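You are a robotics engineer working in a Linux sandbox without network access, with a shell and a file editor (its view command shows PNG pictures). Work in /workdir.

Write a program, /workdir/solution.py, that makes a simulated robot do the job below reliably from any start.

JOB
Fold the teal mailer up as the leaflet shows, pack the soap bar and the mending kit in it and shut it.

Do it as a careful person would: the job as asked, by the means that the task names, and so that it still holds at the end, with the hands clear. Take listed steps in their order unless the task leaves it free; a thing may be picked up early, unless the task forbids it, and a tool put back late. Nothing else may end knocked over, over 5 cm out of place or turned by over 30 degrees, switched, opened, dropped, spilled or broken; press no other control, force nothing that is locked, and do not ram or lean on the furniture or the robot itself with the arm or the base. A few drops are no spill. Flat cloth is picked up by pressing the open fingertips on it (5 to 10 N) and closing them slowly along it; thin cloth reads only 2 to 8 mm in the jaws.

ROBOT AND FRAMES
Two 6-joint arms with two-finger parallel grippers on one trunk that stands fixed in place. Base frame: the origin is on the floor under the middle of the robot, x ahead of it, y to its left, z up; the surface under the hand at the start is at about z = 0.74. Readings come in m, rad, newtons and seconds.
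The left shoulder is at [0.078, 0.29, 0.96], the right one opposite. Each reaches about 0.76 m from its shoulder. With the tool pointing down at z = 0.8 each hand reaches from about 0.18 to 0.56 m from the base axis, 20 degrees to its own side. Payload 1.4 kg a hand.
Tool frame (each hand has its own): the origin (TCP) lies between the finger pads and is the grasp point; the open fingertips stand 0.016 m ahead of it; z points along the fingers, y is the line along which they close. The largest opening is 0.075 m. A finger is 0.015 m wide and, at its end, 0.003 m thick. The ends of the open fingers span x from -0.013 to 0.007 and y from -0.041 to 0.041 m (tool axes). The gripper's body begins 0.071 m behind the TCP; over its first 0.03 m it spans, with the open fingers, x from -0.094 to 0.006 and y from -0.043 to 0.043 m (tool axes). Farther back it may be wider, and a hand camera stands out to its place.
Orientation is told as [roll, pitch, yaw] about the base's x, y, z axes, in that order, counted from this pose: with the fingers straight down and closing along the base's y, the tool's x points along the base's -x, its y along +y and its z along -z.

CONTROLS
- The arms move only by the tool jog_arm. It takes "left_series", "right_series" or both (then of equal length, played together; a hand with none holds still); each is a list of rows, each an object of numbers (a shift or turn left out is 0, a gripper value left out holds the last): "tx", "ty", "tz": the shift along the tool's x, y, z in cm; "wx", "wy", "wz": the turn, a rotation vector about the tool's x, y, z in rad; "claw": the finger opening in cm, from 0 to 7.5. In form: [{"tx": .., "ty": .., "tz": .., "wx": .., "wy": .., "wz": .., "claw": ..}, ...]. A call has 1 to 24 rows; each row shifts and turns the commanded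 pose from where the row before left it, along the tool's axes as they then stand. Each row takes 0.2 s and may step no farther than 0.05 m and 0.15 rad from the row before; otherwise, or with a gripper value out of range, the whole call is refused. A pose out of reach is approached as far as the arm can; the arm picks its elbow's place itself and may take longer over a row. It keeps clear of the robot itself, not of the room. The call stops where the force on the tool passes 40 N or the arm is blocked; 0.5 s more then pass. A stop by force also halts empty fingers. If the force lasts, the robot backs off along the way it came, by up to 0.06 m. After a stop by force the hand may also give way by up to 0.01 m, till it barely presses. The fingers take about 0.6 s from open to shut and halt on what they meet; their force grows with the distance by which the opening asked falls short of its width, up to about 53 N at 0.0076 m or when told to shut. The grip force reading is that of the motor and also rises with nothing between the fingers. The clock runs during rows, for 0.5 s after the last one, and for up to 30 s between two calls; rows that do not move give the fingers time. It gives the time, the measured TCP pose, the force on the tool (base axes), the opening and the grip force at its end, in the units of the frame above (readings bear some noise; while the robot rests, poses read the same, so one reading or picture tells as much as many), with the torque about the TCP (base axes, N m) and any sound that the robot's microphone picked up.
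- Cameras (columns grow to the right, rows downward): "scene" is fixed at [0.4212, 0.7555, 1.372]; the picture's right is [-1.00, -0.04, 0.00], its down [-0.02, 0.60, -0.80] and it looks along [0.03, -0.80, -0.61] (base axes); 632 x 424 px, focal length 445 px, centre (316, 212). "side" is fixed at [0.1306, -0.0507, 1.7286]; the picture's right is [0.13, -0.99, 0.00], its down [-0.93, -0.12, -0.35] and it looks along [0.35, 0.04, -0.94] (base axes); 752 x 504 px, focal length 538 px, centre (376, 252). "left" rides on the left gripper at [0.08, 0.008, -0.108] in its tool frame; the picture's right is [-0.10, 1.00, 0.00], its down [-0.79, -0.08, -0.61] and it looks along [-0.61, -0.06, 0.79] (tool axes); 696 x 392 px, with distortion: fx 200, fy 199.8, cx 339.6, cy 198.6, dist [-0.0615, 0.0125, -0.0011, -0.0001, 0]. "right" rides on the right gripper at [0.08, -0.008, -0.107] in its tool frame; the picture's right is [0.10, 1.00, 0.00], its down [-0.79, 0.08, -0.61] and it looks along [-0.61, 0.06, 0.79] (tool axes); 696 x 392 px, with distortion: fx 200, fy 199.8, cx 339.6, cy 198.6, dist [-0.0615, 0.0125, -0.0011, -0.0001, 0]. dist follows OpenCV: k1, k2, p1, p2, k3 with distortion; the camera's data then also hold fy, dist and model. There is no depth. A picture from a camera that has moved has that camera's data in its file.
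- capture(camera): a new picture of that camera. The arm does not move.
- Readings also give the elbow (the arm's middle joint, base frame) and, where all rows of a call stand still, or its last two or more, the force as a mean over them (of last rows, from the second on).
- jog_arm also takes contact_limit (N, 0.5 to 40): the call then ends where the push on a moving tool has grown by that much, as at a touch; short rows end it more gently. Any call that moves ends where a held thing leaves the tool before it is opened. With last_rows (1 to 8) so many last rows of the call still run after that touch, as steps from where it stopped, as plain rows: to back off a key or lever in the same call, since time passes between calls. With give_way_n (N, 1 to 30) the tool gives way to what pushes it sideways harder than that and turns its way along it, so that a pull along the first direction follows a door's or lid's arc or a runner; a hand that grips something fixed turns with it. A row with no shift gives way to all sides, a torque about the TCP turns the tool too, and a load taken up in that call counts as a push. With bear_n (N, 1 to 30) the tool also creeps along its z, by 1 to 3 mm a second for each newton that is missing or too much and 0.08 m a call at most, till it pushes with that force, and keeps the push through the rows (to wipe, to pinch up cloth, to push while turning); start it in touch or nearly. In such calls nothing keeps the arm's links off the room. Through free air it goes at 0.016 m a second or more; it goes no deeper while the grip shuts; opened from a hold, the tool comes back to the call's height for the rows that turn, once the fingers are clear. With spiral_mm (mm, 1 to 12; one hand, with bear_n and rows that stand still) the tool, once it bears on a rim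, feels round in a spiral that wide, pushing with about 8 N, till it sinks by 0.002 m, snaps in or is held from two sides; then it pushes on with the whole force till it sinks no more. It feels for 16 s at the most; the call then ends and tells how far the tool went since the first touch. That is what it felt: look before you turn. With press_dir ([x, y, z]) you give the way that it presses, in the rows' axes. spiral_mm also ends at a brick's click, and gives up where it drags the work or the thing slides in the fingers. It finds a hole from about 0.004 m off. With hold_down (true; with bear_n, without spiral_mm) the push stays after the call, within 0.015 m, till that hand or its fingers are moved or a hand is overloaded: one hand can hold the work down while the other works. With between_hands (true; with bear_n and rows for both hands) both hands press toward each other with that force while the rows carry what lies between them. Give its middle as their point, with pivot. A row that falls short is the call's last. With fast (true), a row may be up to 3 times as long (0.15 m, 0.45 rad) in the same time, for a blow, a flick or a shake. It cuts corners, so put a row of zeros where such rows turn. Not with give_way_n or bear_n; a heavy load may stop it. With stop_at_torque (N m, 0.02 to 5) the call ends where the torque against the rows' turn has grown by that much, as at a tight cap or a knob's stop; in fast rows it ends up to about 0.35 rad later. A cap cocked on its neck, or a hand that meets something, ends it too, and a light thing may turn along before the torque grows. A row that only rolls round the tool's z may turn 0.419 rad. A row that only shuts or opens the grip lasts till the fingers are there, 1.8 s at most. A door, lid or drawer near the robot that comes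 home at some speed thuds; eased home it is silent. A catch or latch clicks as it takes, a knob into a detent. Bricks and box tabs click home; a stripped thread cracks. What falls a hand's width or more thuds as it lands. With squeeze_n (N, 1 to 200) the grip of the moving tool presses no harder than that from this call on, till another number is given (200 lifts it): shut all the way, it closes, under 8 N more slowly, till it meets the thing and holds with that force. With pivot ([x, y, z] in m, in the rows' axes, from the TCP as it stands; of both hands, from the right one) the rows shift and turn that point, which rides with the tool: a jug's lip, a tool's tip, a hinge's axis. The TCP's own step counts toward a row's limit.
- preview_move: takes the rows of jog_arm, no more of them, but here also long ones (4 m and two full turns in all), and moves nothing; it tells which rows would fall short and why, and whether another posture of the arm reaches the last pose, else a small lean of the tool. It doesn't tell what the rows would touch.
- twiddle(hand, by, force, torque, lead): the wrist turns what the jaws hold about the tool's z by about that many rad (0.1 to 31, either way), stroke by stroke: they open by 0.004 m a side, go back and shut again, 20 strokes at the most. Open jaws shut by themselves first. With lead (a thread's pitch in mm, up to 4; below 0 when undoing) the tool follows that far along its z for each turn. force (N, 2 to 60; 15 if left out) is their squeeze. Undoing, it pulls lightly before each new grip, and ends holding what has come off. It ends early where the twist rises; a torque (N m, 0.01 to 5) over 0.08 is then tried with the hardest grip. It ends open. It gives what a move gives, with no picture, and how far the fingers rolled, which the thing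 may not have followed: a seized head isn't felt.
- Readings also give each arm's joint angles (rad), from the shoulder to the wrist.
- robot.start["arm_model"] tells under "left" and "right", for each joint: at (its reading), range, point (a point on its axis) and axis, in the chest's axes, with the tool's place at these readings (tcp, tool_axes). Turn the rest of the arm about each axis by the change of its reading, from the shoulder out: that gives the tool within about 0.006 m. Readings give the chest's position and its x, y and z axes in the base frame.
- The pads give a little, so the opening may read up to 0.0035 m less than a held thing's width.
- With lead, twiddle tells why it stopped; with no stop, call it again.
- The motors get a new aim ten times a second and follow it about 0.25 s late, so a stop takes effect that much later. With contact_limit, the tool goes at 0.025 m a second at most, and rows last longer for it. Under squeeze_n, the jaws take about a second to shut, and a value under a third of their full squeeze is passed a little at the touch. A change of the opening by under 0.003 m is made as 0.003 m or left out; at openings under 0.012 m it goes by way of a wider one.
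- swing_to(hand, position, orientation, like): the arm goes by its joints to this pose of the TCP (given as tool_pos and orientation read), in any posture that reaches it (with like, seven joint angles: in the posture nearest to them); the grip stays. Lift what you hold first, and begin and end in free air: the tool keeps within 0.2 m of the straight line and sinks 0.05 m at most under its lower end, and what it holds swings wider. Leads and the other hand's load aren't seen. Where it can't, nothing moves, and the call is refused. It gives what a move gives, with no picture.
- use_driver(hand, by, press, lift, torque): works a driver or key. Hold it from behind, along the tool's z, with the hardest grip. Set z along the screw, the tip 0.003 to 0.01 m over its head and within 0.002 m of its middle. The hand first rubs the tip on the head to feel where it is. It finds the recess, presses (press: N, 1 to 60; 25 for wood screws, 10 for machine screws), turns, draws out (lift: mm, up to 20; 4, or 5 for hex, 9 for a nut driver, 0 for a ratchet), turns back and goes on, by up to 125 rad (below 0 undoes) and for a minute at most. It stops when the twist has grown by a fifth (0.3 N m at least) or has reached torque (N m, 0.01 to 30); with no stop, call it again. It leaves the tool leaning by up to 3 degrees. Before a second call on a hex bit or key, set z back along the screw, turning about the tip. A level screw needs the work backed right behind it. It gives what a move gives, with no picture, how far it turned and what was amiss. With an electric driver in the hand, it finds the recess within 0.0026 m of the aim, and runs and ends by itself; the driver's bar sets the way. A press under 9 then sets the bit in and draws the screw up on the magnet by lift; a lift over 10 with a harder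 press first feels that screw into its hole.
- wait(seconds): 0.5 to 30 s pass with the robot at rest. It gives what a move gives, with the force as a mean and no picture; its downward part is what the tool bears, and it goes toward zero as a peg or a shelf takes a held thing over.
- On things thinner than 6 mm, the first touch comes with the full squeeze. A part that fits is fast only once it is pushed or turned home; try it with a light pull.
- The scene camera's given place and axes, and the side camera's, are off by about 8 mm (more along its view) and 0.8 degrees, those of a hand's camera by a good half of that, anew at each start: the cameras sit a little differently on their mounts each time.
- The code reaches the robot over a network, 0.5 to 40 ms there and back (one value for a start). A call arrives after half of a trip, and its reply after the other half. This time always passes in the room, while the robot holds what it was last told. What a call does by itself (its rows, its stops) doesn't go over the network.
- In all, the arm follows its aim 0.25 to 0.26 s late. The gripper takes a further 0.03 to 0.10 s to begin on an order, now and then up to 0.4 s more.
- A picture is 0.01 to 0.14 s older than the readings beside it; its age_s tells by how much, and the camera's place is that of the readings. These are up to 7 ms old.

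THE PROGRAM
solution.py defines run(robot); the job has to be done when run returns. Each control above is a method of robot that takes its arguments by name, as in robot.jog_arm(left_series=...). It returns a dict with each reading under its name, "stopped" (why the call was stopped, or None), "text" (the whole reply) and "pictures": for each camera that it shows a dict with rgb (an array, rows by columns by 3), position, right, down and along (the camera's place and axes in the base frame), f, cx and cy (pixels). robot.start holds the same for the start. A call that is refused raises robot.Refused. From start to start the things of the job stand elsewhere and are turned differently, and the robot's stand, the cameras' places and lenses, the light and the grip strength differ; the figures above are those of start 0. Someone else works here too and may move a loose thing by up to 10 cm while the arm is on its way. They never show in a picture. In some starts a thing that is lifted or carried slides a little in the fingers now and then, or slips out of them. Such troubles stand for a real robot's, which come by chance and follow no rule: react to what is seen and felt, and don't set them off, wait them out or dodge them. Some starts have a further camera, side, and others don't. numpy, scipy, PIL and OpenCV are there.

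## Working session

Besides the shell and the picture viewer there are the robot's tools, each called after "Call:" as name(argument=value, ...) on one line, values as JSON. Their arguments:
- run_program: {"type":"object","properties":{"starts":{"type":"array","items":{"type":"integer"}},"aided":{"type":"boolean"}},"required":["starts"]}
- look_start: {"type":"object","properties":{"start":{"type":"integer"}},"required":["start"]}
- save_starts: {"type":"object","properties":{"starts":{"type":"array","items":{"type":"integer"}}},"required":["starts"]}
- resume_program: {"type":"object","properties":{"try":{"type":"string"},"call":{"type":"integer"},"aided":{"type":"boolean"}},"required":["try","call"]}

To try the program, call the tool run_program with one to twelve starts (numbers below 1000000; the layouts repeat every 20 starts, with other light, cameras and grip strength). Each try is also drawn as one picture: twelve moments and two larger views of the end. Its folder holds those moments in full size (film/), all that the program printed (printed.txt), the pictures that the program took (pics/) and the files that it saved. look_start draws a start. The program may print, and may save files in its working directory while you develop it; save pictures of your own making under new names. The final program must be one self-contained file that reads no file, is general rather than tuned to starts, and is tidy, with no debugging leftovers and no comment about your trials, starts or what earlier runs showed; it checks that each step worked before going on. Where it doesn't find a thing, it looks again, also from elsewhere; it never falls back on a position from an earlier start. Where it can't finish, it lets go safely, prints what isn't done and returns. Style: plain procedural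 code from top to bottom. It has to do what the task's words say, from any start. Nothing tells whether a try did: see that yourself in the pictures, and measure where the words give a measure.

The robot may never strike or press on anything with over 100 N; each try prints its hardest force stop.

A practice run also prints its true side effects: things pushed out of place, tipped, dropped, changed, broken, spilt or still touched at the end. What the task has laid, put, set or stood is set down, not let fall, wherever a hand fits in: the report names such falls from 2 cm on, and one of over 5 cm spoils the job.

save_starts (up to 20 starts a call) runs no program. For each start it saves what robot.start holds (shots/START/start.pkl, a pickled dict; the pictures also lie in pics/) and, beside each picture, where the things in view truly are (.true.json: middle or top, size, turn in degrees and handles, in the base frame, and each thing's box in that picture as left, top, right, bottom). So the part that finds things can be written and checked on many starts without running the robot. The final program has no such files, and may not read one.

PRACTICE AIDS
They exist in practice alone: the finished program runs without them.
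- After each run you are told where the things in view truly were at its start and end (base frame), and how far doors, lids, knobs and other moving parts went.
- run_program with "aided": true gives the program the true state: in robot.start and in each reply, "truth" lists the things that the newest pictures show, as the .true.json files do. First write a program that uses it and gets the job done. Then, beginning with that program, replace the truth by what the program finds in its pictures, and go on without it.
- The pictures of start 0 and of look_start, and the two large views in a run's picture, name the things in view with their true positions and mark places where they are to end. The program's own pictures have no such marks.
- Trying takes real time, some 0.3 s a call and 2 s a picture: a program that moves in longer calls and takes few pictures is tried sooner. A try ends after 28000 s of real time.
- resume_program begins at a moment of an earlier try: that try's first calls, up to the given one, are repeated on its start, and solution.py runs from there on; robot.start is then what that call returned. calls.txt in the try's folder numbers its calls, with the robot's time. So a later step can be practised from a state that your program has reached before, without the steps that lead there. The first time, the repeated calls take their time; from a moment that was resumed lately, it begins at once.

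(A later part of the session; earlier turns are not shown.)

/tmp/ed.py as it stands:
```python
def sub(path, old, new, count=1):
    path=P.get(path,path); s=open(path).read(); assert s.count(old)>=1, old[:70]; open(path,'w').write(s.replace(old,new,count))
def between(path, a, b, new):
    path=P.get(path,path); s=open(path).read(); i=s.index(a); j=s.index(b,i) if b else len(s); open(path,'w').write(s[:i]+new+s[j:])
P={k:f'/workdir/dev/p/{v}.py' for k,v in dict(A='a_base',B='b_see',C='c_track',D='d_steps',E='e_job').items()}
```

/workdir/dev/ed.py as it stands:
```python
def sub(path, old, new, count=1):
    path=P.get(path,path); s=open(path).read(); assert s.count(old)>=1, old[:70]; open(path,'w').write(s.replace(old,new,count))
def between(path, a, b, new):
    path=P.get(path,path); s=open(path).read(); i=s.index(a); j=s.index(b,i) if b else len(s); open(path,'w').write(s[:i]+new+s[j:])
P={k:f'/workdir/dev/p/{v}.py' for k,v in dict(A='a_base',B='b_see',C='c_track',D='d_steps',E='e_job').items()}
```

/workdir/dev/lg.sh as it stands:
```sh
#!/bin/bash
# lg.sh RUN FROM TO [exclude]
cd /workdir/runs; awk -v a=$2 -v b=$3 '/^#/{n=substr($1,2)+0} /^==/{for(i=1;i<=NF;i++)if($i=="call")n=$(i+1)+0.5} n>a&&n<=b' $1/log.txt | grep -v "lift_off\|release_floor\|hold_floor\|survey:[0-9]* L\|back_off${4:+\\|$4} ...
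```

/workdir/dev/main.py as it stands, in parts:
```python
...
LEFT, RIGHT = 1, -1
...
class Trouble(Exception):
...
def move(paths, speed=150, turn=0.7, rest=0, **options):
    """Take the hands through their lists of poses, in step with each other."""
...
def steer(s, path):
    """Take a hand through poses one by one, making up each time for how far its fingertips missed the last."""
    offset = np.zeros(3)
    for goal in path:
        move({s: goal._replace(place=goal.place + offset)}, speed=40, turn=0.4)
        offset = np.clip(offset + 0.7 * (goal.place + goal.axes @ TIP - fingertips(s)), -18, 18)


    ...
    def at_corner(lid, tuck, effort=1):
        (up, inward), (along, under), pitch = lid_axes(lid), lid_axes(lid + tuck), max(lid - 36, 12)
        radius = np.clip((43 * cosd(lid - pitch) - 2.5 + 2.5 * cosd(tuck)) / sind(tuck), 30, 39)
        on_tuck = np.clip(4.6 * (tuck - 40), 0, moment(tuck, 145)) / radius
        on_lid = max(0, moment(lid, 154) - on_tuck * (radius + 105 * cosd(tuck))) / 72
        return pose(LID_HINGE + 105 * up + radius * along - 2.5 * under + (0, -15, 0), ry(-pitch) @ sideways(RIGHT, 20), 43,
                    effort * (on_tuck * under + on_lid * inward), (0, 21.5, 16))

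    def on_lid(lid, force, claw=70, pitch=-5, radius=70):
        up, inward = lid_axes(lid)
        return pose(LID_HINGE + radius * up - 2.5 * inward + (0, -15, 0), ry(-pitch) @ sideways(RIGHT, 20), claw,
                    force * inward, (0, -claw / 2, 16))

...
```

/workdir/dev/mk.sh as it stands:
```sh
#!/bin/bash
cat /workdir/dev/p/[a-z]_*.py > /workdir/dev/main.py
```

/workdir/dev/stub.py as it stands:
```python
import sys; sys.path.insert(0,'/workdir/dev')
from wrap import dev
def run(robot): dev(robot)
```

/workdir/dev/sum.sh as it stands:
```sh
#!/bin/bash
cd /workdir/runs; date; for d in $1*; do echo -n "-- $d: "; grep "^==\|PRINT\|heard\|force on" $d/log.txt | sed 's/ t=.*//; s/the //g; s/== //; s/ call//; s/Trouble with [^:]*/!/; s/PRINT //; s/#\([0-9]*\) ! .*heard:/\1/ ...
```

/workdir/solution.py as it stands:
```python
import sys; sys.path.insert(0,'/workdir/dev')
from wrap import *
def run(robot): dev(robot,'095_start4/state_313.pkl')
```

Call:
resume_program(try="runs/095_start4", call=313, aided=true)

```text
start 4: the program ran to its end; ended at 758 s after 90 calls; force stops 0; side effects: none; picture: runs/098_start4/film.png
truly, at the start (base frame, m): teal mailer middle [0.276, 0.015, 0.741], turned -106.0 degrees; soap bar middle [0.396, 0.37, 0.749], turned -13.0 degrees; teal mailer inside top [0.28, 0.014, 0.743], turned -106.0 degrees; mending kit middle [0.326, -0.274, 0.749], turned -30.0 degrees; teal mailer left wall top middle [0.319, 0.164, 0.741], turned to 0.0 degrees (shut 90.0, open 0.0); teal mailer left outer wall middle [0.309, 0.13, 0.741], turned to -0.0 degrees (shut 90.0, open 0.0); teal mailer left inner wall middle [0.328, 0.197, 0.741], turned to 0.0 degrees (shut 90.0, open 0.0); teal mailer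 right outer wall middle [0.244, -0.1, 0.741], turned to -0.0 degrees (shut 90.0, open 0.0); teal mailer left front ear middle [0.225, 0.143, 0.741], turned to -0.0 degrees (shut 90.0, open 0.0); teal mailer right wall top middle [0.234, -0.134, 0.741], turned to 0.0 degrees (shut 90.0, open 0.0); teal mailer right back ear middle [0.328, -0.113, 0.741], turned to 0.0 degrees (shut 90.0, open 0.0); teal mailer right front ear middle [0.166, -0.067, 0.741], turned to -0.0 degrees (shut 90.0, open 0.0); teal mailer back wall middle [0.359, -0.008, 0.741], turned to -0.0 degrees (shut 90.0, open 0.0); teal mailer left back ear middle [0.387, 0.097, 0.741], turned to 0.0 degrees (shut 90.0, open 0.0); teal mailer right inner wall middle [0.225, -0.167, 0.741], turned to 0.0 degrees (shut 90.0, open 0.0); teal mailer front wall middle [0.195, 0.038, 0.741], turned to 0.0 degrees (shut 90.0, open 0.0)
truly, at the end (base frame, m): teal mailer middle [0.412, -0.006, 0.741], turned -92.0 degrees; soap bar middle [0.412, 0.028, 0.752], turned -2.0 degrees; teal mailer inside top [0.416, -0.006, 0.743], turned -92.0 degrees; mending kit middle [0.416, -0.035, 0.752], turned -2.0 degrees; teal mailer left wall top middle [0.415, 0.08, 0.805], turned to 80.7 degrees (shut 90.0, open 0.0); teal mailer right wall top middle [0.409, -0.091, 0.805], turned to 81.4 degrees (shut 90.0, open 0.0); teal mailer left outer wall middle [0.415, 0.083, 0.773], turned to 89.6 degrees (shut 90.0, open 0.0); teal mailer right outer wall middle [0.409, -0.094, 0.773], turned to 89.6 degrees (shut 90.0, open 0.0); teal mailer left inner wall middle [0.415, 0.076, 0.775], turned to 98.5 degrees (shut 90.0, open 0.0); teal mailer left lid wing middle [0.416, 0.071, 0.779], turned to 91.6 degrees (shut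 90.0, open 0.0); teal mailer right inner wall middle [0.409, -0.087, 0.775], turned to 97.9 degrees (shut 90.0, open 0.0); teal mailer right lid wing middle [0.41, -0.078, 0.779], turned to 100.7 degrees (shut 90.0, open 0.0); teal mailer lid middle [0.412, -0.006, 0.802], turned to 91.3 degrees (shut 90.0, open 0.0); teal mailer front wall middle [0.357, -0.004, 0.773], turned to 89.2 degrees (shut 90.0, open 0.0); teal mailer tuck flap middle [0.36, -0.004, 0.772], turned to 88.2 degrees (shut 90.0, open 0.0); teal mailer back wall middle [0.465, -0.007, 0.773], turned to 91.1 degrees (shut 90.0, open 0.0)
truly, parts that move: teal mailer left wall top turns from 90 (shut) to 0 (open) degrees: 0 at the start, 0 to 80.7 on the way, 80.7 at the end; teal mailer left outer wall turns from 90 (shut) to 0 (open) degrees: -0 at the start, -0 to 90.4 on the way, 89.6 at the end; teal mailer left inner wall turns from 90 (shut) to 0 (open) degrees: 0 at the start, 0 to 98.6 on the way, 98.5 at the end; teal mailer right outer wall turns from 90 (shut) to 0 (open) degrees: -0 at the start, -0 to 89.6 on the way, 89.6 at the end; teal mailer left front ear turns from 90 (shut) to 0 (open) degrees: -0 at the start, -0 to -0 on the way, -0 at the end; teal mailer right wall top turns from 90 (shut) to 0 (open) degrees: 0 at the start, 0 to 81.4 on the way, 81.4 at the end; teal mailer right back ear turns from 90 (shut) to 0 (open) degrees: 0 at the start, 0 to 0 on the way, 0 at the end; teal mailer right front ear turns from 90 (shut) to 0 (open) degrees: -0 at the start, -0 to -0 on the way, -0 at the end
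The mailer is folded, packed and shut.
```

```bash
cd /workdir/dev; ./sum.sh 098; ./lg.sh 098_start4 313 420 'hold_item\|bear_down\|release_item' | sed 's/<shut_lid:[0-9]*//'
```

```text
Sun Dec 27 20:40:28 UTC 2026
-- 098_start4: left wing 313;right wing 335;tuck flap 357;shutting lid 373;The mailer is folded, packed and shut.;end 403;
== folding the left wing call 313 t=559
#317 LOOK glance:808<fold_wing:1473 122/149 at 404,0,-1 d0,0,0 err 6,-6,1,-1 |  
#318 start_wing:1451 L65,103,118 e0,-1,-1 F0,0,0 o49.0 | 6,-5,1,-1
#319 start_wing:1452 L65,103,117 e0,-1,-2 F0,1,1 o2.0 | 6,-5,1,-1
#321 start_wing:1455 L48,70,124 e0,1,-1 F0,0,2 o2.0 | Lw=106 | 6,-5,1,-1
#322 start_wing:1456 L50,94,122 e0,2,-2 F-1,0,1 o2.0 | Lw=59 | 6,-5,1,-1
#323 start_wing:1457 L48,93,120 e-2,1,-4 F0,0,1 o30.3 | Lw=54 | 6,-5,1,-1
#324 start_wing:1458 L27,116,175 e0,0,1 F1,0,-1 o30.3 | 6,-5,1,-1
#325 fold_wing:1478 L92,112,114 e0,1,-2 F0,0,0 o62.2 | 6,-5,1,-1
#326 fold_wing:1479 L73,53,121 e9,-1,-2 F1,-1,-1 o40.5 | lid=-25 Lw=136 | 6,-5,1,-1
#327 fold_wing:1481 L72,51,120 e3,7,0 F0,-3,-1 o28.6 | lid=-22 Lw=148 | 6,-5,1,-1
#328 fold_wing:1482 L68,48,121 e-1,5,2 F1,-3,-1 o6.1 | lid=-14 Lw=172 | 7,-6,1,-1
#329 fold_wing:1483 L66,86,123 e0,-1,0 F0,0,0 o56.8 | lid=-19 Lw=92 | 7,-6,1,-1
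#330 fold_wing:1484 L-21,186,140 e-1,1,0 F0,-1,-1 | 7,-6,1,-1
#335 LOOK survey:794 335/441 at 404,0,-1 d0,0,0 err 7,-6,1,-1 | lid=-20(-19) Lw=92(92) 
== folding the right wing call 335 t=609
#339 LOOK glance:808<fold_wing:1473 114/160 at 404,0,-1 d0,0,0 err 7,-6,1,-1 |  
#340 start_wing:1451 R74,-106,116 e0,-1,0 F-1,0,0 o49.0 | 7,-6,1,-1
#341 start_wing:1452 R73,-106,115 e-1,-1,0 F0,0,1 o2.0 | 7,-6,1,-1
#343 start_wing:1455 R46,-68,124 e-2,1,-1 F0,0,1 o2.0 | Rw=106 | 7,-5,1,-1
#344 start_wing:1456 R49,-94,123 e-2,-2,-1 F0,0,0 o2.0 | Rw=58 | 7,-5,1,-1
#345 start_wing:1457 R49,-93,123 e-1,-2,-1 F0,0,0 o30.3 | Rw=54 | 7,-5,1,-1
#346 start_wing:1458 R25,-117,171 e-2,-1,-3 F-1,-1,1 o30.3 | 7,-5,1,-1
#347 fold_wing:1478 R91,-112,112 e-2,-1,-4 F0,0,0 o62.2 | 7,-5,1,-1
#348 fold_wing:1479 R72,-52,122 e8,1,-1 F1,1,-1 o40.5 | lid=-24 Rw=134 | 7,-5,1,-1
#349 fold_wing:1481 R71,-47,120 e2,-4,0 F0,2,-1 o25.5 | lid=-21 Rw=152 | 7,-5,1,-1
#350 fold_wing:1482 R68,-45,120 e-1,-2,0 F1,2,-1 o7.1 | lid=-15 Rw=172 | 7,-5,1,-1
#351 fold_wing:1483 R67,-87,123 e2,-1,-1 F0,0,0 o56.8 | lid=-19 Rw=101 | 7,-5,1,-1
#352 fold_wing:1484 R-19,-185,141 e1,0,1 F0,0,0 | 7,-5,1,-1
#357 LOOK survey:794 316/434 at 404,2,0 d1,2,0 err 7,-7,1,-2 | lid=-21(-19) Rw=101(101) 
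== folding the tuck flap call 357 t=667
#361 LOOK glance:808<fold_tuck:1497 102/152 at 404,2,0 d0,0,0 err 7,-7,1,-2 |  
#362 fold_tuck:1499 R100,-41,192 e1,-1,3 F0,0,0 o49.0 | 7,-7,1,-2
#363 fold_tuck:1500 R100,-41,192 e1,-1,2 F1,1,0 o2.0 | 7,-7,1,-2
#365 fold_tuck:1503 R42,-42,173 e1,-2,-2 F6,3,0 o2.0 | lid=-10 tuck=88 | 7,-7,1,-2
#366 fold_tuck:1504 R35,-43,189 e1,-3,0 F1,1,-1 o2.0 | lid=-4 tuck=48 | 7,-7,1,-2
#367 fold_tuck:1505 R35,-42,190 e1,-2,0 F1,1,-1 o30.3 | lid=-10 | 7,-7,1,-2
#368 fold_tuck:1506 R-21,-170,197 e-1,0,-3 F-1,-1,2 o30.3 | lid=-14 tuck=44 | 7,-7,1,-2
#373 LOOK survey:794 335/447 at 406,1,-1 d1,-1,0 err 5,-6,1,-1 | lid=-15(-14) tuck=44(44) 
== shutting the lid call 373 t=708
#374 shut_lid:1526 L-21,140,129 e-1,0,-1 F0,0,0 o61.5 | 5,-6,1,-1
#377 LOOK glance:808 170/221 at 406,1,-1 d0,0,0 err 5,-6,1,-1 |  
#379 shut_lid:1530 R106,-13,195 e-4,2,-10 F-1,-1,2 o44.5 | 5,-6,1,-1
#380 shut_lid:1531 R-35,-16,140 e3,-1,0 F0,0,-1 o44.5 | B=91 lid=43 tuck=58 | 5,-6,1,-1
#381 steer:362 R-42,-17,125 e1,-2,-2 F1,0,-1 o44.5 | lid=50 tuck=61 | 5,-6,1,-1
#382 steer:362 R-38,-18,114 e1,-4,-5 F2,0,-2 o44.5 | tuck=75 | 5,-6,1,-1
#383 steer:362 R-31,-18,109 e3,-6,-6 F3,0,-1 o42.2 | lid=53 tuck=91 | 5,-6,1,-1
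#384 steer:362 R-21,-18,107 e7,-8,-4 F4,1,-1 o42.2 | tuck=106 | 6,-6,1,-1
#385 steer:362 R-21,-18,105 e5,-10,-2 F4,1,-2 o42.2 | tuck=108 | 6,-6,1,-1
#386 steer:362 R-19,-16,100 e4,-11,-3 F4,1,-2 o42.2 | lid=55 tuck=114 | 6,-6,1,-1
#387 steer:362 R-18,-16,97 e3,-11,-4 F4,1,-3 o42.2 | 6,-6,1,-1
#388 steer:362 R-20,-16,94 e4,-12,-4 F4,1,-2 o42.2 | B=89 lid=59 | 6,-6,1,-1
#389 steer:362 R-21,-15,93 e5,-12,-3 F4,1,-1 o42.2 | 6,-6,1,-1
#390 steer:362 R-22,-15,92 e9,-12,0 F3,1,-1 o42.2 | 6,-6,1,-1
#391 steer:362 R-23,-14,90 e12,-11,3 F2,1,1 o42.2 | lid=62 | 6,-6,1,-1
#392 steer:362 R-24,-14,89 e14,-10,5 F2,1,0 o42.2 | 6,-6,1,-1
#393 steer:362 R-38,-11,77 e1,-7,-5 F-2,1,-2 o46.2 | B=91 lid=73 tuck=102 | 6,-6,1,-1
#394 steer:362 R-43,-12,82 e-6,-5,-8 F-1,0,-1 o56.8 | 6,-6,1,-1
#395 steer:362 R-47,-13,87 e-7,-4,-10 F-1,0,-1 o70.0 | 6,-6,1,-1
#396 shut_lid:1535 R-54,-17,67 e-4,-2,-3 F-1,0,-6 o69.7 | lid=91 tuck=88 | 6,-6,1,-1
#397 shut_lid:1536 R-51,-16,118 e0,-1,-2 F0,0,0 o69.7 | 6,-6,1,-1
#398 shut_lid:1537 R-53,-126,132 e-2,-1,-3 F0,0,2 o69.7 | 6,-6,1,-1
#400 shut_lid:1539 L-20,150,133 e0,0,-2 F0,0,0 o61.5 | 6,-7,1,-1
#403 LOOK survey:794 320/362 at 406,-1,-1 d0,-2,0 err 7,-5,1,-1 | lid=91(91) tuck=88(88) 
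PRINT The mailer is folded, packed and shut.
== end call 403 t=758
```

```bash
cd /workdir/dev; python - <<'EOF'
from ed import *
between('D','    steer(RIGHT, [at_corner','    move({RIGHT: [on_lid(78, 5)','''    steer(RIGHT, [at_corner(*step) for step in ((50, 60), (52, 72), (53, 86), (53, 100), (53, 112), (53, 120), (54, 121),
                                                (57, 118, 0.9), (60, 115, 0.8), (63, 112, 0.75), (65, 110, 0.75), (65, 110, 0.75))])
    steer(RIGHT, [on_lid(66, 3, 46, 15, 65), on_lid(68, 3.5, 56, 3, 65), on_lid(72, 4, radius=66)])
''')
EOF
./mk.sh; cp stub.py /workdir/solution.py
```

```text
(no output)
```

Call:
run_program(starts=[7,9,11,13,14,16,18,19,20,21,22,23], aided=true)

```text
start 7: the program ran to its end; ended at 769 s after 404 calls; force stops 0; side effects: none; picture: runs/099_start7/film.png
truly, at the start (base frame, m): teal mailer middle [0.306, 0.033, 0.741], turned -80.0 degrees; soap bar middle [0.309, 0.427, 0.749], turned 59.0 degrees; teal mailer inside top [0.31, 0.034, 0.743], turned -80.0 degrees; mending kit middle [0.313, -0.265, 0.749], turned -98.0 degrees; teal mailer right front ear middle [0.243, -0.089, 0.741], turned to -0.0 degrees (shut 90.0, open 0.0); teal mailer left back ear middle [0.369, 0.156, 0.741], turned to 0.0 degrees (shut 90.0, open 0.0); teal mailer right outer wall middle [0.327, -0.085, 0.741], turned to -0.0 degrees (shut 90.0, open 0.0); teal mailer left wall top middle [0.278, 0.186, 0.741], turned to 0.0 degrees (shut 90.0, open 0.0); teal mailer left inner wall middle [0.272, 0.219, 0.741], turned to 0.0 degrees (shut 90.0, open 0.0); teal mailer left outer wall middle [0.284, 0.151, 0.741], turned to -0.0 degrees (shut 90.0, open 0.0); teal mailer front wall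 middle [0.222, 0.018, 0.741], turned to 0.0 degrees (shut 90.0, open 0.0); teal mailer right wall top middle [0.334, -0.119, 0.741], turned to 0.0 degrees (shut 90.0, open 0.0); teal mailer right inner wall middle [0.34, -0.153, 0.741], turned to 0.0 degrees (shut 90.0, open 0.0); teal mailer left lid wing middle [0.455, 0.162, 0.741], turned to 0.0 degrees (shut 90.0, open 0.0); teal mailer right back ear middle [0.408, -0.058, 0.741], turned to 0.0 degrees (shut 90.0, open 0.0); teal mailer left front ear middle [0.203, 0.125, 0.741], turned to -0.0 degrees (shut 90.0, open 0.0)
truly, at the end (base frame, m): teal mailer middle [0.399, 0.003, 0.741], turned -89.0 degrees; soap bar middle [0.403, 0.032, 0.752], turned 1.0 degrees; teal mailer inside top [0.403, 0.003, 0.743], turned -89.0 degrees; mending kit middle [0.4, -0.028, 0.752], turned -179.0 degrees; teal mailer right wall top middle [0.4, -0.082, 0.805], turned to 82.9 degrees (shut 90.0, open 0.0); teal mailer left wall top middle [0.398, 0.089, 0.805], turned to 80.6 degrees (shut 90.0, open 0.0); teal mailer right front ear middle [0.37, -0.082, 0.772], turned to 89.5 degrees (shut 90.0, open 0.0); teal mailer right outer wall middle [0.4, -0.085, 0.773], turned to 89.6 degrees (shut 90.0, open 0.0); teal mailer left front ear middle [0.368, 0.088, 0.772], turned to 89.5 degrees (shut 90.0, open 0.0); teal mailer left outer wall middle [0.398, 0.092, 0.773], turned to 89.6 degrees (shut 90.0, open 0.0); teal mailer right inner wall middle [0.4, -0.078, 0.774], turned to 96.4 degrees (shut 90.0, open 0.0); teal mailer left inner wall middle [0.398, 0.085, 0.775], turned to 98.6 degrees (shut 90.0, open 0.0); teal mailer right lid wing middle [0.401, -0.069, 0.779], turned to 100.4 degrees (shut 90.0, open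 0.0); teal mailer left lid wing middle [0.4, 0.079, 0.779], turned to 92.7 degrees (shut 90.0, open 0.0); teal mailer right back ear middle [0.43, -0.081, 0.771], turned to 89.5 degrees (shut 90.0, open 0.0); teal mailer left back ear middle [0.428, 0.089, 0.771], turned to 89.5 degrees (shut 90.0, open 0.0)
truly, parts that move: teal mailer right front ear turns from 90 (shut) to 0 (open) degrees: -0 at the start, -78 to 172 on the way, 89.5 at the end; teal mailer left back ear turns from 90 (shut) to 0 (open) degrees: 0 at the start, -76.7 to 172 on the way, 89.5 at the end; teal mailer right outer wall turns from 90 (shut) to 0 (open) degrees: -0 at the start, -0 to 90.4 on the way, 89.6 at the end; teal mailer left wall top turns from 90 (shut) to 0 (open) degrees: 0 at the start, 0 to 98.6 on the way, 80.6 at the end; teal mailer left inner wall turns from 90 (shut) to 0 (open) degrees: 0 at the start, 0 to 111.6 on the way, 98.6 at the end; teal mailer left outer wall turns from 90 (shut) to 0 (open) degrees: -0 at the start, -0.3 to 90.4 on the way, 89.6 at the end; teal mailer front wall turns from 90 (shut) to 0 (open) degrees: 0 at the start, 0 to 161.6 on the way, 89.2 at the end; teal mailer right wall top turns from 90 (shut) to 0 (open) degrees: 0 at the start, 0 to 99.4 on the way, 82.9 at the end
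The mailer is folded, packed and shut.

start 9: the program ran to its end; ended at 786 s after 419 calls; force stops 0; side effects: none; picture: runs/099_start9/film.png
truly, at the start (base frame, m): teal mailer middle [0.331, 0.098, 0.741], turned -66.0 degrees; soap bar middle [0.403, 0.329, 0.749], turned 101.0 degrees; teal mailer inside top [0.335, 0.099, 0.743], turned -66.0 degrees; mending kit middle [0.395, -0.277, 0.749], turned 111.0 degrees; teal mailer right front ear middle [0.298, -0.036, 0.741], turned to -0.0 degrees (shut 90.0, open 0.0); teal mailer left back ear middle [0.364, 0.231, 0.741], turned to 0.0 degrees (shut 90.0, open 0.0); teal mailer front wall middle [0.253, 0.063, 0.741], turned to 0.0 degrees (shut 90.0, open 0.0); teal mailer left outer wall middle [0.282, 0.207, 0.741], turned to -0.0 degrees (shut 90.0, open 0.0); teal mailer right outer wall middle [0.38, -0.012, 0.741], turned to -0.0 degrees (shut 90.0, open 0.0); teal mailer right wall top middle [0.394, -0.044, 0.741], turned to 0.0 degrees (shut 90.0, open 0.0); teal mailer left wall top middle [0.268, 0.239, 0.741], turned to 0.0 degrees (shut 90.0, open 0.0); teal mailer right inner wall middle [0.408, -0.075, 0.741], turned to 0.0 degrees (shut 90.0, open 0.0); teal mailer back wall middle [0.409, 0.132, 0.741], turned to -0.0 degrees (shut 90.0, open 0.0); teal mailer left inner wall middle [0.254, 0.27, 0.741], turned to 0.0 degrees (shut 90.0, open 0.0); teal mailer left lid wing middle [0.445, 0.258, 0.741], turned to 0.0 degrees (shut 90.0, open 0.0); teal mailer left front ear middle [0.21, 0.163, 0.741], turned to -0.0 degrees (shut 90.0, open 0.0)
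truly, at the end (base frame, m): teal mailer middle [0.4, 0.006, 0.741], turned -90.0 degrees; soap bar middle [0.405, 0.033, 0.752], turned -179.0 degrees; mending kit middle [0.4, -0.025, 0.752], turned -180.0 degrees; teal mailer right wall top middle [0.4, -0.079, 0.805], turned to 81.4 degrees (shut 90.0, open 0.0); teal mailer left wall top middle [0.4, 0.091, 0.805], turned to 81.1 degrees (shut 90.0, open 0.0); teal mailer right front ear middle [0.37, -0.079, 0.772], turned to 89.5 degrees (shut 90.0, open 0.0); teal mailer right outer wall middle [0.4, -0.083, 0.773], turned to 89.6 degrees (shut 90.0, open 0.0); teal mailer left front ear middle [0.37, 0.091, 0.772], turned to 89.5 degrees (shut 90.0, open 0.0); teal mailer right inner wall middle [0.4, -0.075, 0.775], turned to 97.9 degrees (shut 90.0, open 0.0); teal mailer right lid wing middle [0.401, -0.07, 0.779], turned to 92.3 degrees (shut 90.0, open 0.0); teal mailer left outer wall middle [0.4, 0.094, 0.773], turned to 89.6 degrees (shut 90.0, open 0.0); teal mailer left inner wall middle [0.4, 0.087, 0.775], turned to 98.1 degrees (shut 90.0, open 0.0); teal mailer left lid wing middle [0.402, 0.082, 0.779], turned to 93.3 degrees (shut 90.0, open 0.0); teal mailer right back ear middle [0.43, -0.079, 0.771], turned to 89.5 degrees (shut 90.0, open 0.0); teal mailer left back ear middle [0.43, 0.091, 0.771], turned to 89.5 degrees (shut 90.0, open 0.0); teal mailer lid middle [0.401, 0.006, 0.802], turned to 91.3 degrees (shut 90.0, open 0.0)
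truly, parts that move: teal mailer right front ear turns from 90 (shut) to 0 (open) degrees: -0 at the start, -78.5 to 172 on the way, 89.5 at the end; teal mailer left back ear turns from 90 (shut) to 0 (open) degrees: 0 at the start, -78.2 to 172 on the way, 89.5 at the end; teal mailer front wall turns from 90 (shut) to 0 (open) degrees: 0 at the start, 0 to 161.6 on the way, 89.2 at the end; teal mailer left outer wall turns from 90 (shut) to 0 (open) degrees: -0 at the start, -0.4 to 90.4 on the way, 89.6 at the end; teal mailer right outer wall turns from 90 (shut) to 0 (open) degrees: -0 at the start, -0 to 90.4 on the way, 89.6 at the end; teal mailer right wall top turns from 90 (shut) to 0 (open) degrees: 0 at the start, 0 to 99.1 on the way, 81.4 at the end; teal mailer left wall top turns from 90 (shut) to 0 (open) degrees: 0 at the start, 0 to 98.2 on the way, 81.1 at the end; teal mailer right inner wall turns from 90 (shut) to 0 (open) degrees: 0 at the start, -0.1 to 110 on the way, 97.9 at the end
The mailer is folded, packed and shut.

start 11: the program ran to its end; ended at 779 s after 406 calls; force stops 1, the hardest at 40 N; side effects: none; picture: runs/099_start11/film.png
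truly, at the start (base frame, m): teal mailer middle [0.31, 0.07, 0.741], turned -103.0 degrees; soap bar middle [0.372, 0.368, 0.749], turned -44.0 degrees; teal mailer inside top [0.314, 0.069, 0.743], turned -103.0 degrees; mending kit middle [0.401, -0.325, 0.749], turned 58.0 degrees; teal mailer left wall top middle [0.344, 0.221, 0.741], turned to 0.0 degrees (shut 90.0, open 0.0); teal mailer left inner wall middle [0.352, 0.255, 0.741], turned to 0.0 degrees (shut 90.0, open 0.0); teal mailer right inner wall middle [0.268, -0.114, 0.741], turned to 0.0 degrees (shut 90.0, open 0.0); teal mailer left outer wall middle [0.337, 0.187, 0.741], turned to -0.0 degrees (shut 90.0, open 0.0); teal mailer right wall top middle [0.276, -0.081, 0.741], turned to 0.0 degrees (shut 90.0, open 0.0); teal mailer right outer wall middle [0.284, -0.047, 0.741], turned to -0.0 degrees (shut 90.0, open 0.0); teal mailer right back ear middle [0.368, -0.054, 0.741], turned to 0.0 degrees (shut 90.0, open 0.0); teal mailer left back ear middle [0.416, 0.158, 0.741], turned to 0.0 degrees (shut 90.0, open 0.0); teal mailer left front ear middle [0.252, 0.195, 0.741], turned to -0.0 degrees (shut 90.0, open 0.0); teal mailer right lid wing middle [0.453, -0.065, 0.741], turned to 0.0 degrees (shut 90.0, open 0.0); teal mailer right front ear middle [0.204, -0.017, 0.741], turned to -0.0 degrees (shut 90.0, open 0.0); teal mailer left lid wing middle [0.498, 0.131, 0.741], turned to 0.0 degrees (shut 90.0, open 0.0)
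truly, at the end (base frame, m): teal mailer middle [0.413, 0.002, 0.741], turned -88.0 degrees; soap bar middle [0.416, 0.033, 0.752], turned 1.0 degrees; teal mailer inside top [0.417, 0.002, 0.743], turned -88.0 degrees; mending kit middle [0.415, -0.029, 0.752], turned 2.0 degrees; teal mailer right wall top middle [0.415, -0.083, 0.805], turned to 81.0 degrees (shut 90.0, open 0.0); teal mailer left wall top middle [0.41, 0.087, 0.805], turned to 80.5 degrees (shut 90.0, open 0.0); teal mailer right front ear middle [0.384, -0.084, 0.772], turned to 89.5 degrees (shut 90.0, open 0.0); teal mailer right outer wall middle [0.415, -0.086, 0.773], turned to 89.6 degrees (shut 90.0, open 0.0); teal mailer right inner wall middle [0.415, -0.079, 0.775], turned to 98.3 degrees (shut 90.0, open 0.0); teal mailer left front ear middle [0.38, 0.086, 0.772], turned to 89.5 degrees (shut 90.0, open 0.0); teal mailer right lid wing middle [0.416, -0.074, 0.779], turned to 92.6 degrees (shut 90.0, open 0.0); teal mailer left outer wall middle [0.41, 0.091, 0.773], turned to 89.6 degrees (shut 90.0, open 0.0); teal mailer left inner wall middle [0.41, 0.084, 0.775], turned to 98.8 degrees (shut 90.0, open 0.0); teal mailer left lid wing middle [0.411, 0.078, 0.779], turned to 92.0 degrees (shut 90.0, open 0.0); teal mailer right back ear middle [0.445, -0.082, 0.771], turned to 89.5 degrees (shut 90.0, open 0.0); teal mailer left back ear middle [0.44, 0.088, 0.771], turned to 89.5 degrees (shut 90.0, open 0.0)
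truly, parts that move: teal mailer left wall top turns from 90 (shut) to 0 (open) degrees: 0 at the start, 0 to 94.8 on the way, 80.5 at the end; teal mailer left inner wall turns from 90 (shut) to 0 (open) degrees: 0 at the start, 0 to 110.2 on the way, 98.8 at the end; teal mailer right inner wall turns from 90 (shut) to 0 (open) degrees: 0 at the start, 0 to 107.1 on the way, 98.3 at the end; teal mailer left outer wall turns from 90 (shut) to 0 (open) degrees: -0 at the start, -4.1 to 90.4 on the way, 89.6 at the end; teal mailer right wall top turns from 90 (shut) to 0 (open) degrees: 0 at the start, 0 to 99.2 on the way, 81 at the end; teal mailer right outer wall turns from 90 (shut) to 0 (open) degrees: -0 at the start, -0.1 to 90.4 on the way, 89.6 at the end; teal mailer right back ear turns from 90 (shut) to 0 (open) degrees: 0 at the start, -68.8 to 172 on the way, 89.5 at the end; teal mailer left back ear turns from 90 (shut) to 0 (open) degrees: 0 at the start, -68.8 to 172 on the way, 89.5 at the end
The mailer is folded, packed and shut.

start 13: the program ran to its end; ended at 882 s after 498 calls; force stops 2, the hardest at 40 N; side effects: none; picture: runs/099_start13/film.png
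truly, at the start (base frame, m): teal mailer middle [0.32, 0.027, 0.741], turned -68.0 degrees; soap bar middle [0.394, 0.261, 0.749], turned 62.0 degrees; teal mailer inside top [0.324, 0.028, 0.743], turned -68.0 degrees; mending kit middle [0.286, -0.394, 0.749], turned -109.0 degrees; teal mailer left outer wall middle [0.276, 0.138, 0.741], turned to -0.0 degrees (shut 90.0, open 0.0); teal mailer left back ear middle [0.358, 0.159, 0.741], turned to 0.0 degrees (shut 90.0, open 0.0); teal mailer left wall top middle [0.263, 0.171, 0.741], turned to 0.0 degrees (shut 90.0, open 0.0); teal mailer left inner wall middle [0.25, 0.202, 0.741], turned to 0.0 degrees (shut 90.0, open 0.0); teal mailer back wall middle [0.4, 0.059, 0.741], turned to -0.0 degrees (shut 90.0, open 0.0); teal mailer left front ear middle [0.202, 0.097, 0.741], turned to -0.0 degrees (shut 90.0, open 0.0); teal mailer left lid wing middle [0.441, 0.183, 0.741], turned to 0.0 degrees (shut 90.0, open 0.0); teal mailer right front ear middle [0.282, -0.105, 0.741], turned to -0.0 degrees (shut 90.0, open 0.0); teal mailer front wall middle [0.241, -0.005, 0.741], turned to 0.0 degrees (shut 90.0, open 0.0); teal mailer right outer wall middle [0.365, -0.085, 0.741], turned to -0.0 degrees (shut 90.0, open 0.0); teal mailer right wall top middle [0.378, -0.117, 0.741], turned to 0.0 degrees (shut 90.0, open 0.0); teal mailer right inner wall middle [0.39, -0.149, 0.741], turned to 0.0 degrees (shut 90.0, open 0.0)
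truly, at the end (base frame, m): teal mailer middle [0.403, -0.007, 0.741], turned -91.0 degrees; soap bar middle [0.405, 0.024, 0.752], turned 0.0 degrees; teal mailer inside top [0.407, -0.007, 0.743], turned -91.0 degrees; mending kit middle [0.403, -0.036, 0.752], turned 0.0 degrees; teal mailer left wall top middle [0.404, 0.079, 0.805], turned to 81.0 degrees (shut 90.0, open 0.0); teal mailer right wall top middle [0.401, -0.092, 0.805], turned to 81.5 degrees (shut 90.0, open 0.0); teal mailer left lid wing middle [0.455, 0.069, 0.862], turned to 91.7 degrees (shut 90.0, open 0.0); teal mailer right lid wing middle [0.452, -0.084, 0.862], turned to 91.6 degrees (shut 90.0, open 0.0); teal mailer left front ear middle [0.374, 0.079, 0.772], turned to 89.5 degrees (shut 90.0, open 0.0); teal mailer left outer wall middle [0.404, 0.082, 0.773], turned to 89.6 degrees (shut 90.0, open 0.0); teal mailer right front ear middle [0.371, -0.091, 0.772], turned to 89.5 degrees (shut 90.0, open 0.0); teal mailer right outer wall middle [0.401, -0.095, 0.773], turned to 89.6 degrees (shut 90.0, open 0.0); teal mailer left inner wall middle [0.404, 0.075, 0.775], turned to 98.2 degrees (shut 90.0, open 0.0); teal mailer right inner wall middle [0.401, -0.088, 0.775], turned to 97.8 degrees (shut 90.0, open 0.0); teal mailer left back ear middle [0.435, 0.078, 0.772], turned to 89.5 degrees (shut 90.0, open 0.0); teal mailer right back ear middle [0.432, -0.092, 0.772], turned to 89.5 degrees (shut 90.0, open 0.0)
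truly, parts that move: teal mailer left outer wall turns from 90 (shut) to 0 (open) degrees: -0 at the start, -0.3 to 90.4 on the way, 89.6 at the end; teal mailer left back ear turns from 90 (shut) to 0 (open) degrees: 0 at the start, -77.8 to 172 on the way, 89.5 at the end; teal mailer left wall top turns from 90 (shut) to 0 (open) degrees: 0 at the start, 0 to 98.5 on the way, 81 at the end; teal mailer left inner wall turns from 90 (shut) to 0 (open) degrees: 0 at the start, 0 to 111 on the way, 98.2 at the end; teal mailer back wall turns from 90 (shut) to 0 (open) degrees: -0 at the start, -0.2 to 161.4 on the way, 89.4 at the end; teal mailer left front ear turns from 90 (shut) to 0 (open) degrees: -0 at the start, -76.1 to 165.9 on the way, 89.5 at the end; teal mailer left lid wing turns from 90 (shut) to 0 (open) degrees: 0 at the start, 0 to 172 on the way, 91.7 at the end; teal mailer right front ear turns from 90 (shut) to 0 (open) degrees: -0 at the start, -76.1 to 172 on the way, 89.5 at the end
Trouble with locking the right side: a move was cut short (stopped in row 2 (right hand): the force on the tool passed its limit at 40 N (the readings are from after the stop); the commanded pose is now the measured one).
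Trouble with folding the tuck flap: a pose is out of the right arm's reach.
Trouble with folding the tuck flap: a pose is out of the right arm's reach.
Trouble with folding the tuck flap: a pose is out of the right arm's reach.
Trouble with folding the tuck flap: a pose is out of the right arm's reach.
Trouble with folding the tuck flap: a pose is out of the right arm's reach.
Stopped: folding the tuck flap does not succeed. Not done: folding the tuck flap, shutting the lid.

start 14: the program ran to its end; ended at 769 s after 403 calls; force stops 0; side effects: none; picture: runs/099_start14/film.png
truly, at the start (base frame, m): teal mailer middle [0.403, -0.073, 0.741], turned -56.0 degrees; soap bar middle [0.494, 0.331, 0.749], turned -108.0 degrees; teal mailer inside top [0.406, -0.071, 0.743], turned -56.0 degrees; mending kit middle [0.388, -0.345, 0.749], turned 26.0 degrees; teal mailer left inner wall middle [0.297, 0.083, 0.741], turned to 0.0 degrees (shut 90.0, open 0.0); teal mailer left wall top middle [0.316, 0.055, 0.741], turned to 0.0 degrees (shut 90.0, open 0.0); teal mailer left outer wall middle [0.336, 0.026, 0.741], turned to -0.0 degrees (shut 90.0, open 0.0); teal mailer left back ear middle [0.411, 0.064, 0.741], turned to 0.0 degrees (shut 90.0, open 0.0); teal mailer front wall middle [0.333, -0.121, 0.741], turned to 0.0 degrees (shut 90.0, open 0.0); teal mailer left front ear middle [0.272, -0.031, 0.741], turned to -0.0 degrees (shut 90.0, open 0.0); teal mailer right front ear middle [0.395, -0.211, 0.741], turned to -0.0 degrees (shut 90.0, open 0.0); teal mailer left lid wing middle [0.487, 0.105, 0.741], turned to 0.0 degrees (shut 90.0, open 0.0); teal mailer back wall middle [0.474, -0.025, 0.741], turned to -0.0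 degrees (shut 90.0, open 0.0); teal mailer right outer wall middle [0.471, -0.173, 0.741], turned to -0.0 degrees (shut 90.0, open 0.0); teal mailer right wall top middle [0.49, -0.202, 0.741], turned to 0.0 degrees (shut 90.0, open 0.0); teal mailer lid middle [0.543, 0.022, 0.741], turned to -0.0 degrees (shut 90.0, open 0.0)
truly, at the end (base frame, m): teal mailer middle [0.404, -0.001, 0.741], turned -91.0 degrees; soap bar middle [0.407, 0.03, 0.752], turned 179.0 degrees; teal mailer inside top [0.408, -0.001, 0.743], turned -91.0 degrees; mending kit middle [0.402, -0.033, 0.752], turned -1.0 degrees; teal mailer left wall top middle [0.405, 0.084, 0.805], turned to 80.9 degrees (shut 90.0, open 0.0); teal mailer right wall top middle [0.402, -0.086, 0.805], turned to 81.5 degrees (shut 90.0, open 0.0); teal mailer left front ear middle [0.375, 0.085, 0.772], turned to 89.5 degrees (shut 90.0, open 0.0); teal mailer left outer wall middle [0.406, 0.088, 0.773], turned to 89.6 degrees (shut 90.0, open 0.0); teal mailer right outer wall middle [0.402, -0.089, 0.773], turned to 89.6 degrees (shut 90.0, open 0.0); teal mailer left inner wall middle [0.405, 0.081, 0.775], turned to 98.3 degrees (shut 90.0, open 0.0); teal mailer left lid wing middle [0.406, 0.075, 0.779], turned to 92.0 degrees (shut 90.0, open 0.0); teal mailer right inner wall middle [0.402, -0.082, 0.775], turned to 97.8 degrees (shut 90.0, open 0.0); teal mailer right lid wing middle [0.403, -0.077, 0.779], turned to 91.7 degrees (shut 90.0, open 0.0); teal mailer left back ear middle [0.435, 0.084, 0.771], turned to 89.5 degrees (shut 90.0, open 0.0); teal mailer right back ear middle [0.431, -0.087, 0.771], turned to 89.5 degrees (shut 90.0, open 0.0); teal mailer lid middle [0.404, -0.001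, 0.802], turned to 91.3 degrees (shut 90.0, open 0.0)
truly, parts that move: teal mailer left inner wall turns from 90 (shut) to 0 (open) degrees: 0 at the start, 0 to 109 on the way, 98.3 at the end; teal mailer left wall top turns from 90 (shut) to 0 (open) degrees: 0 at the start, 0 to 98.8 on the way, 80.9 at the end; teal mailer left outer wall turns from 90 (shut) to 0 (open) degrees: -0 at the start, -0.4 to 90.4 on the way, 89.6 at the end; teal mailer left back ear turns from 90 (shut) to 0 (open) degrees: 0 at the start, -78.2 to 172 on the way, 89.5 at the end; teal mailer front wall turns from 90 (shut) to 0 (open) degrees: 0 at the start, 0 to 161.3 on the way, 89.2 at the end; teal mailer left front ear turns from 90 (shut) to 0 (open) degrees: -0 at the start, -77 to 172 on the way, 89.5 at the end; teal mailer right front ear turns from 90 (shut) to 0 (open) degrees: -0 at the start, -77 to 170 on the way, 89.5 at the end; teal mailer left lid wing turns from 90 (shut) to 0 (open) degrees: 0 at the start, 0 to 172 on the way, 92 at the end
The mailer is folded, packed and shut.

start 16: the program ran to its end; ended at 764 s after 403 calls; force stops 0; side effects: none; picture: runs/099_start16/film.png
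truly, at the start (base frame, m): teal mailer middle [0.457, -0.006, 0.741], turned -56.0 degrees; soap bar middle [0.515, 0.326, 0.749], turned -2.0 degrees; teal mailer inside top [0.461, -0.004, 0.743], turned -56.0 degrees; mending kit middle [0.47, -0.23, 0.749], turned 117.0 degrees; striped t-shirt middle [0.568, -0.661, 0.772], its own corners (two of the hem, then the upper outer ends) [[0.489, -0.665, 0.741], [0.561, -0.657, 0.741], [0.617, -0.759, 0.741], [0.513, -0.584, 0.741]], the middle of its top edge [0.652, -0.683, 0.745], 20% lying open; teal mailer left inner wall middle [0.351, 0.15, 0.741], turned to 0.0 degrees (shut 90.0, open 0.0); teal mailer right front ear middle [0.449, -0.144, 0.741], turned to -0.0 degrees (shut 90.0, open 0.0)
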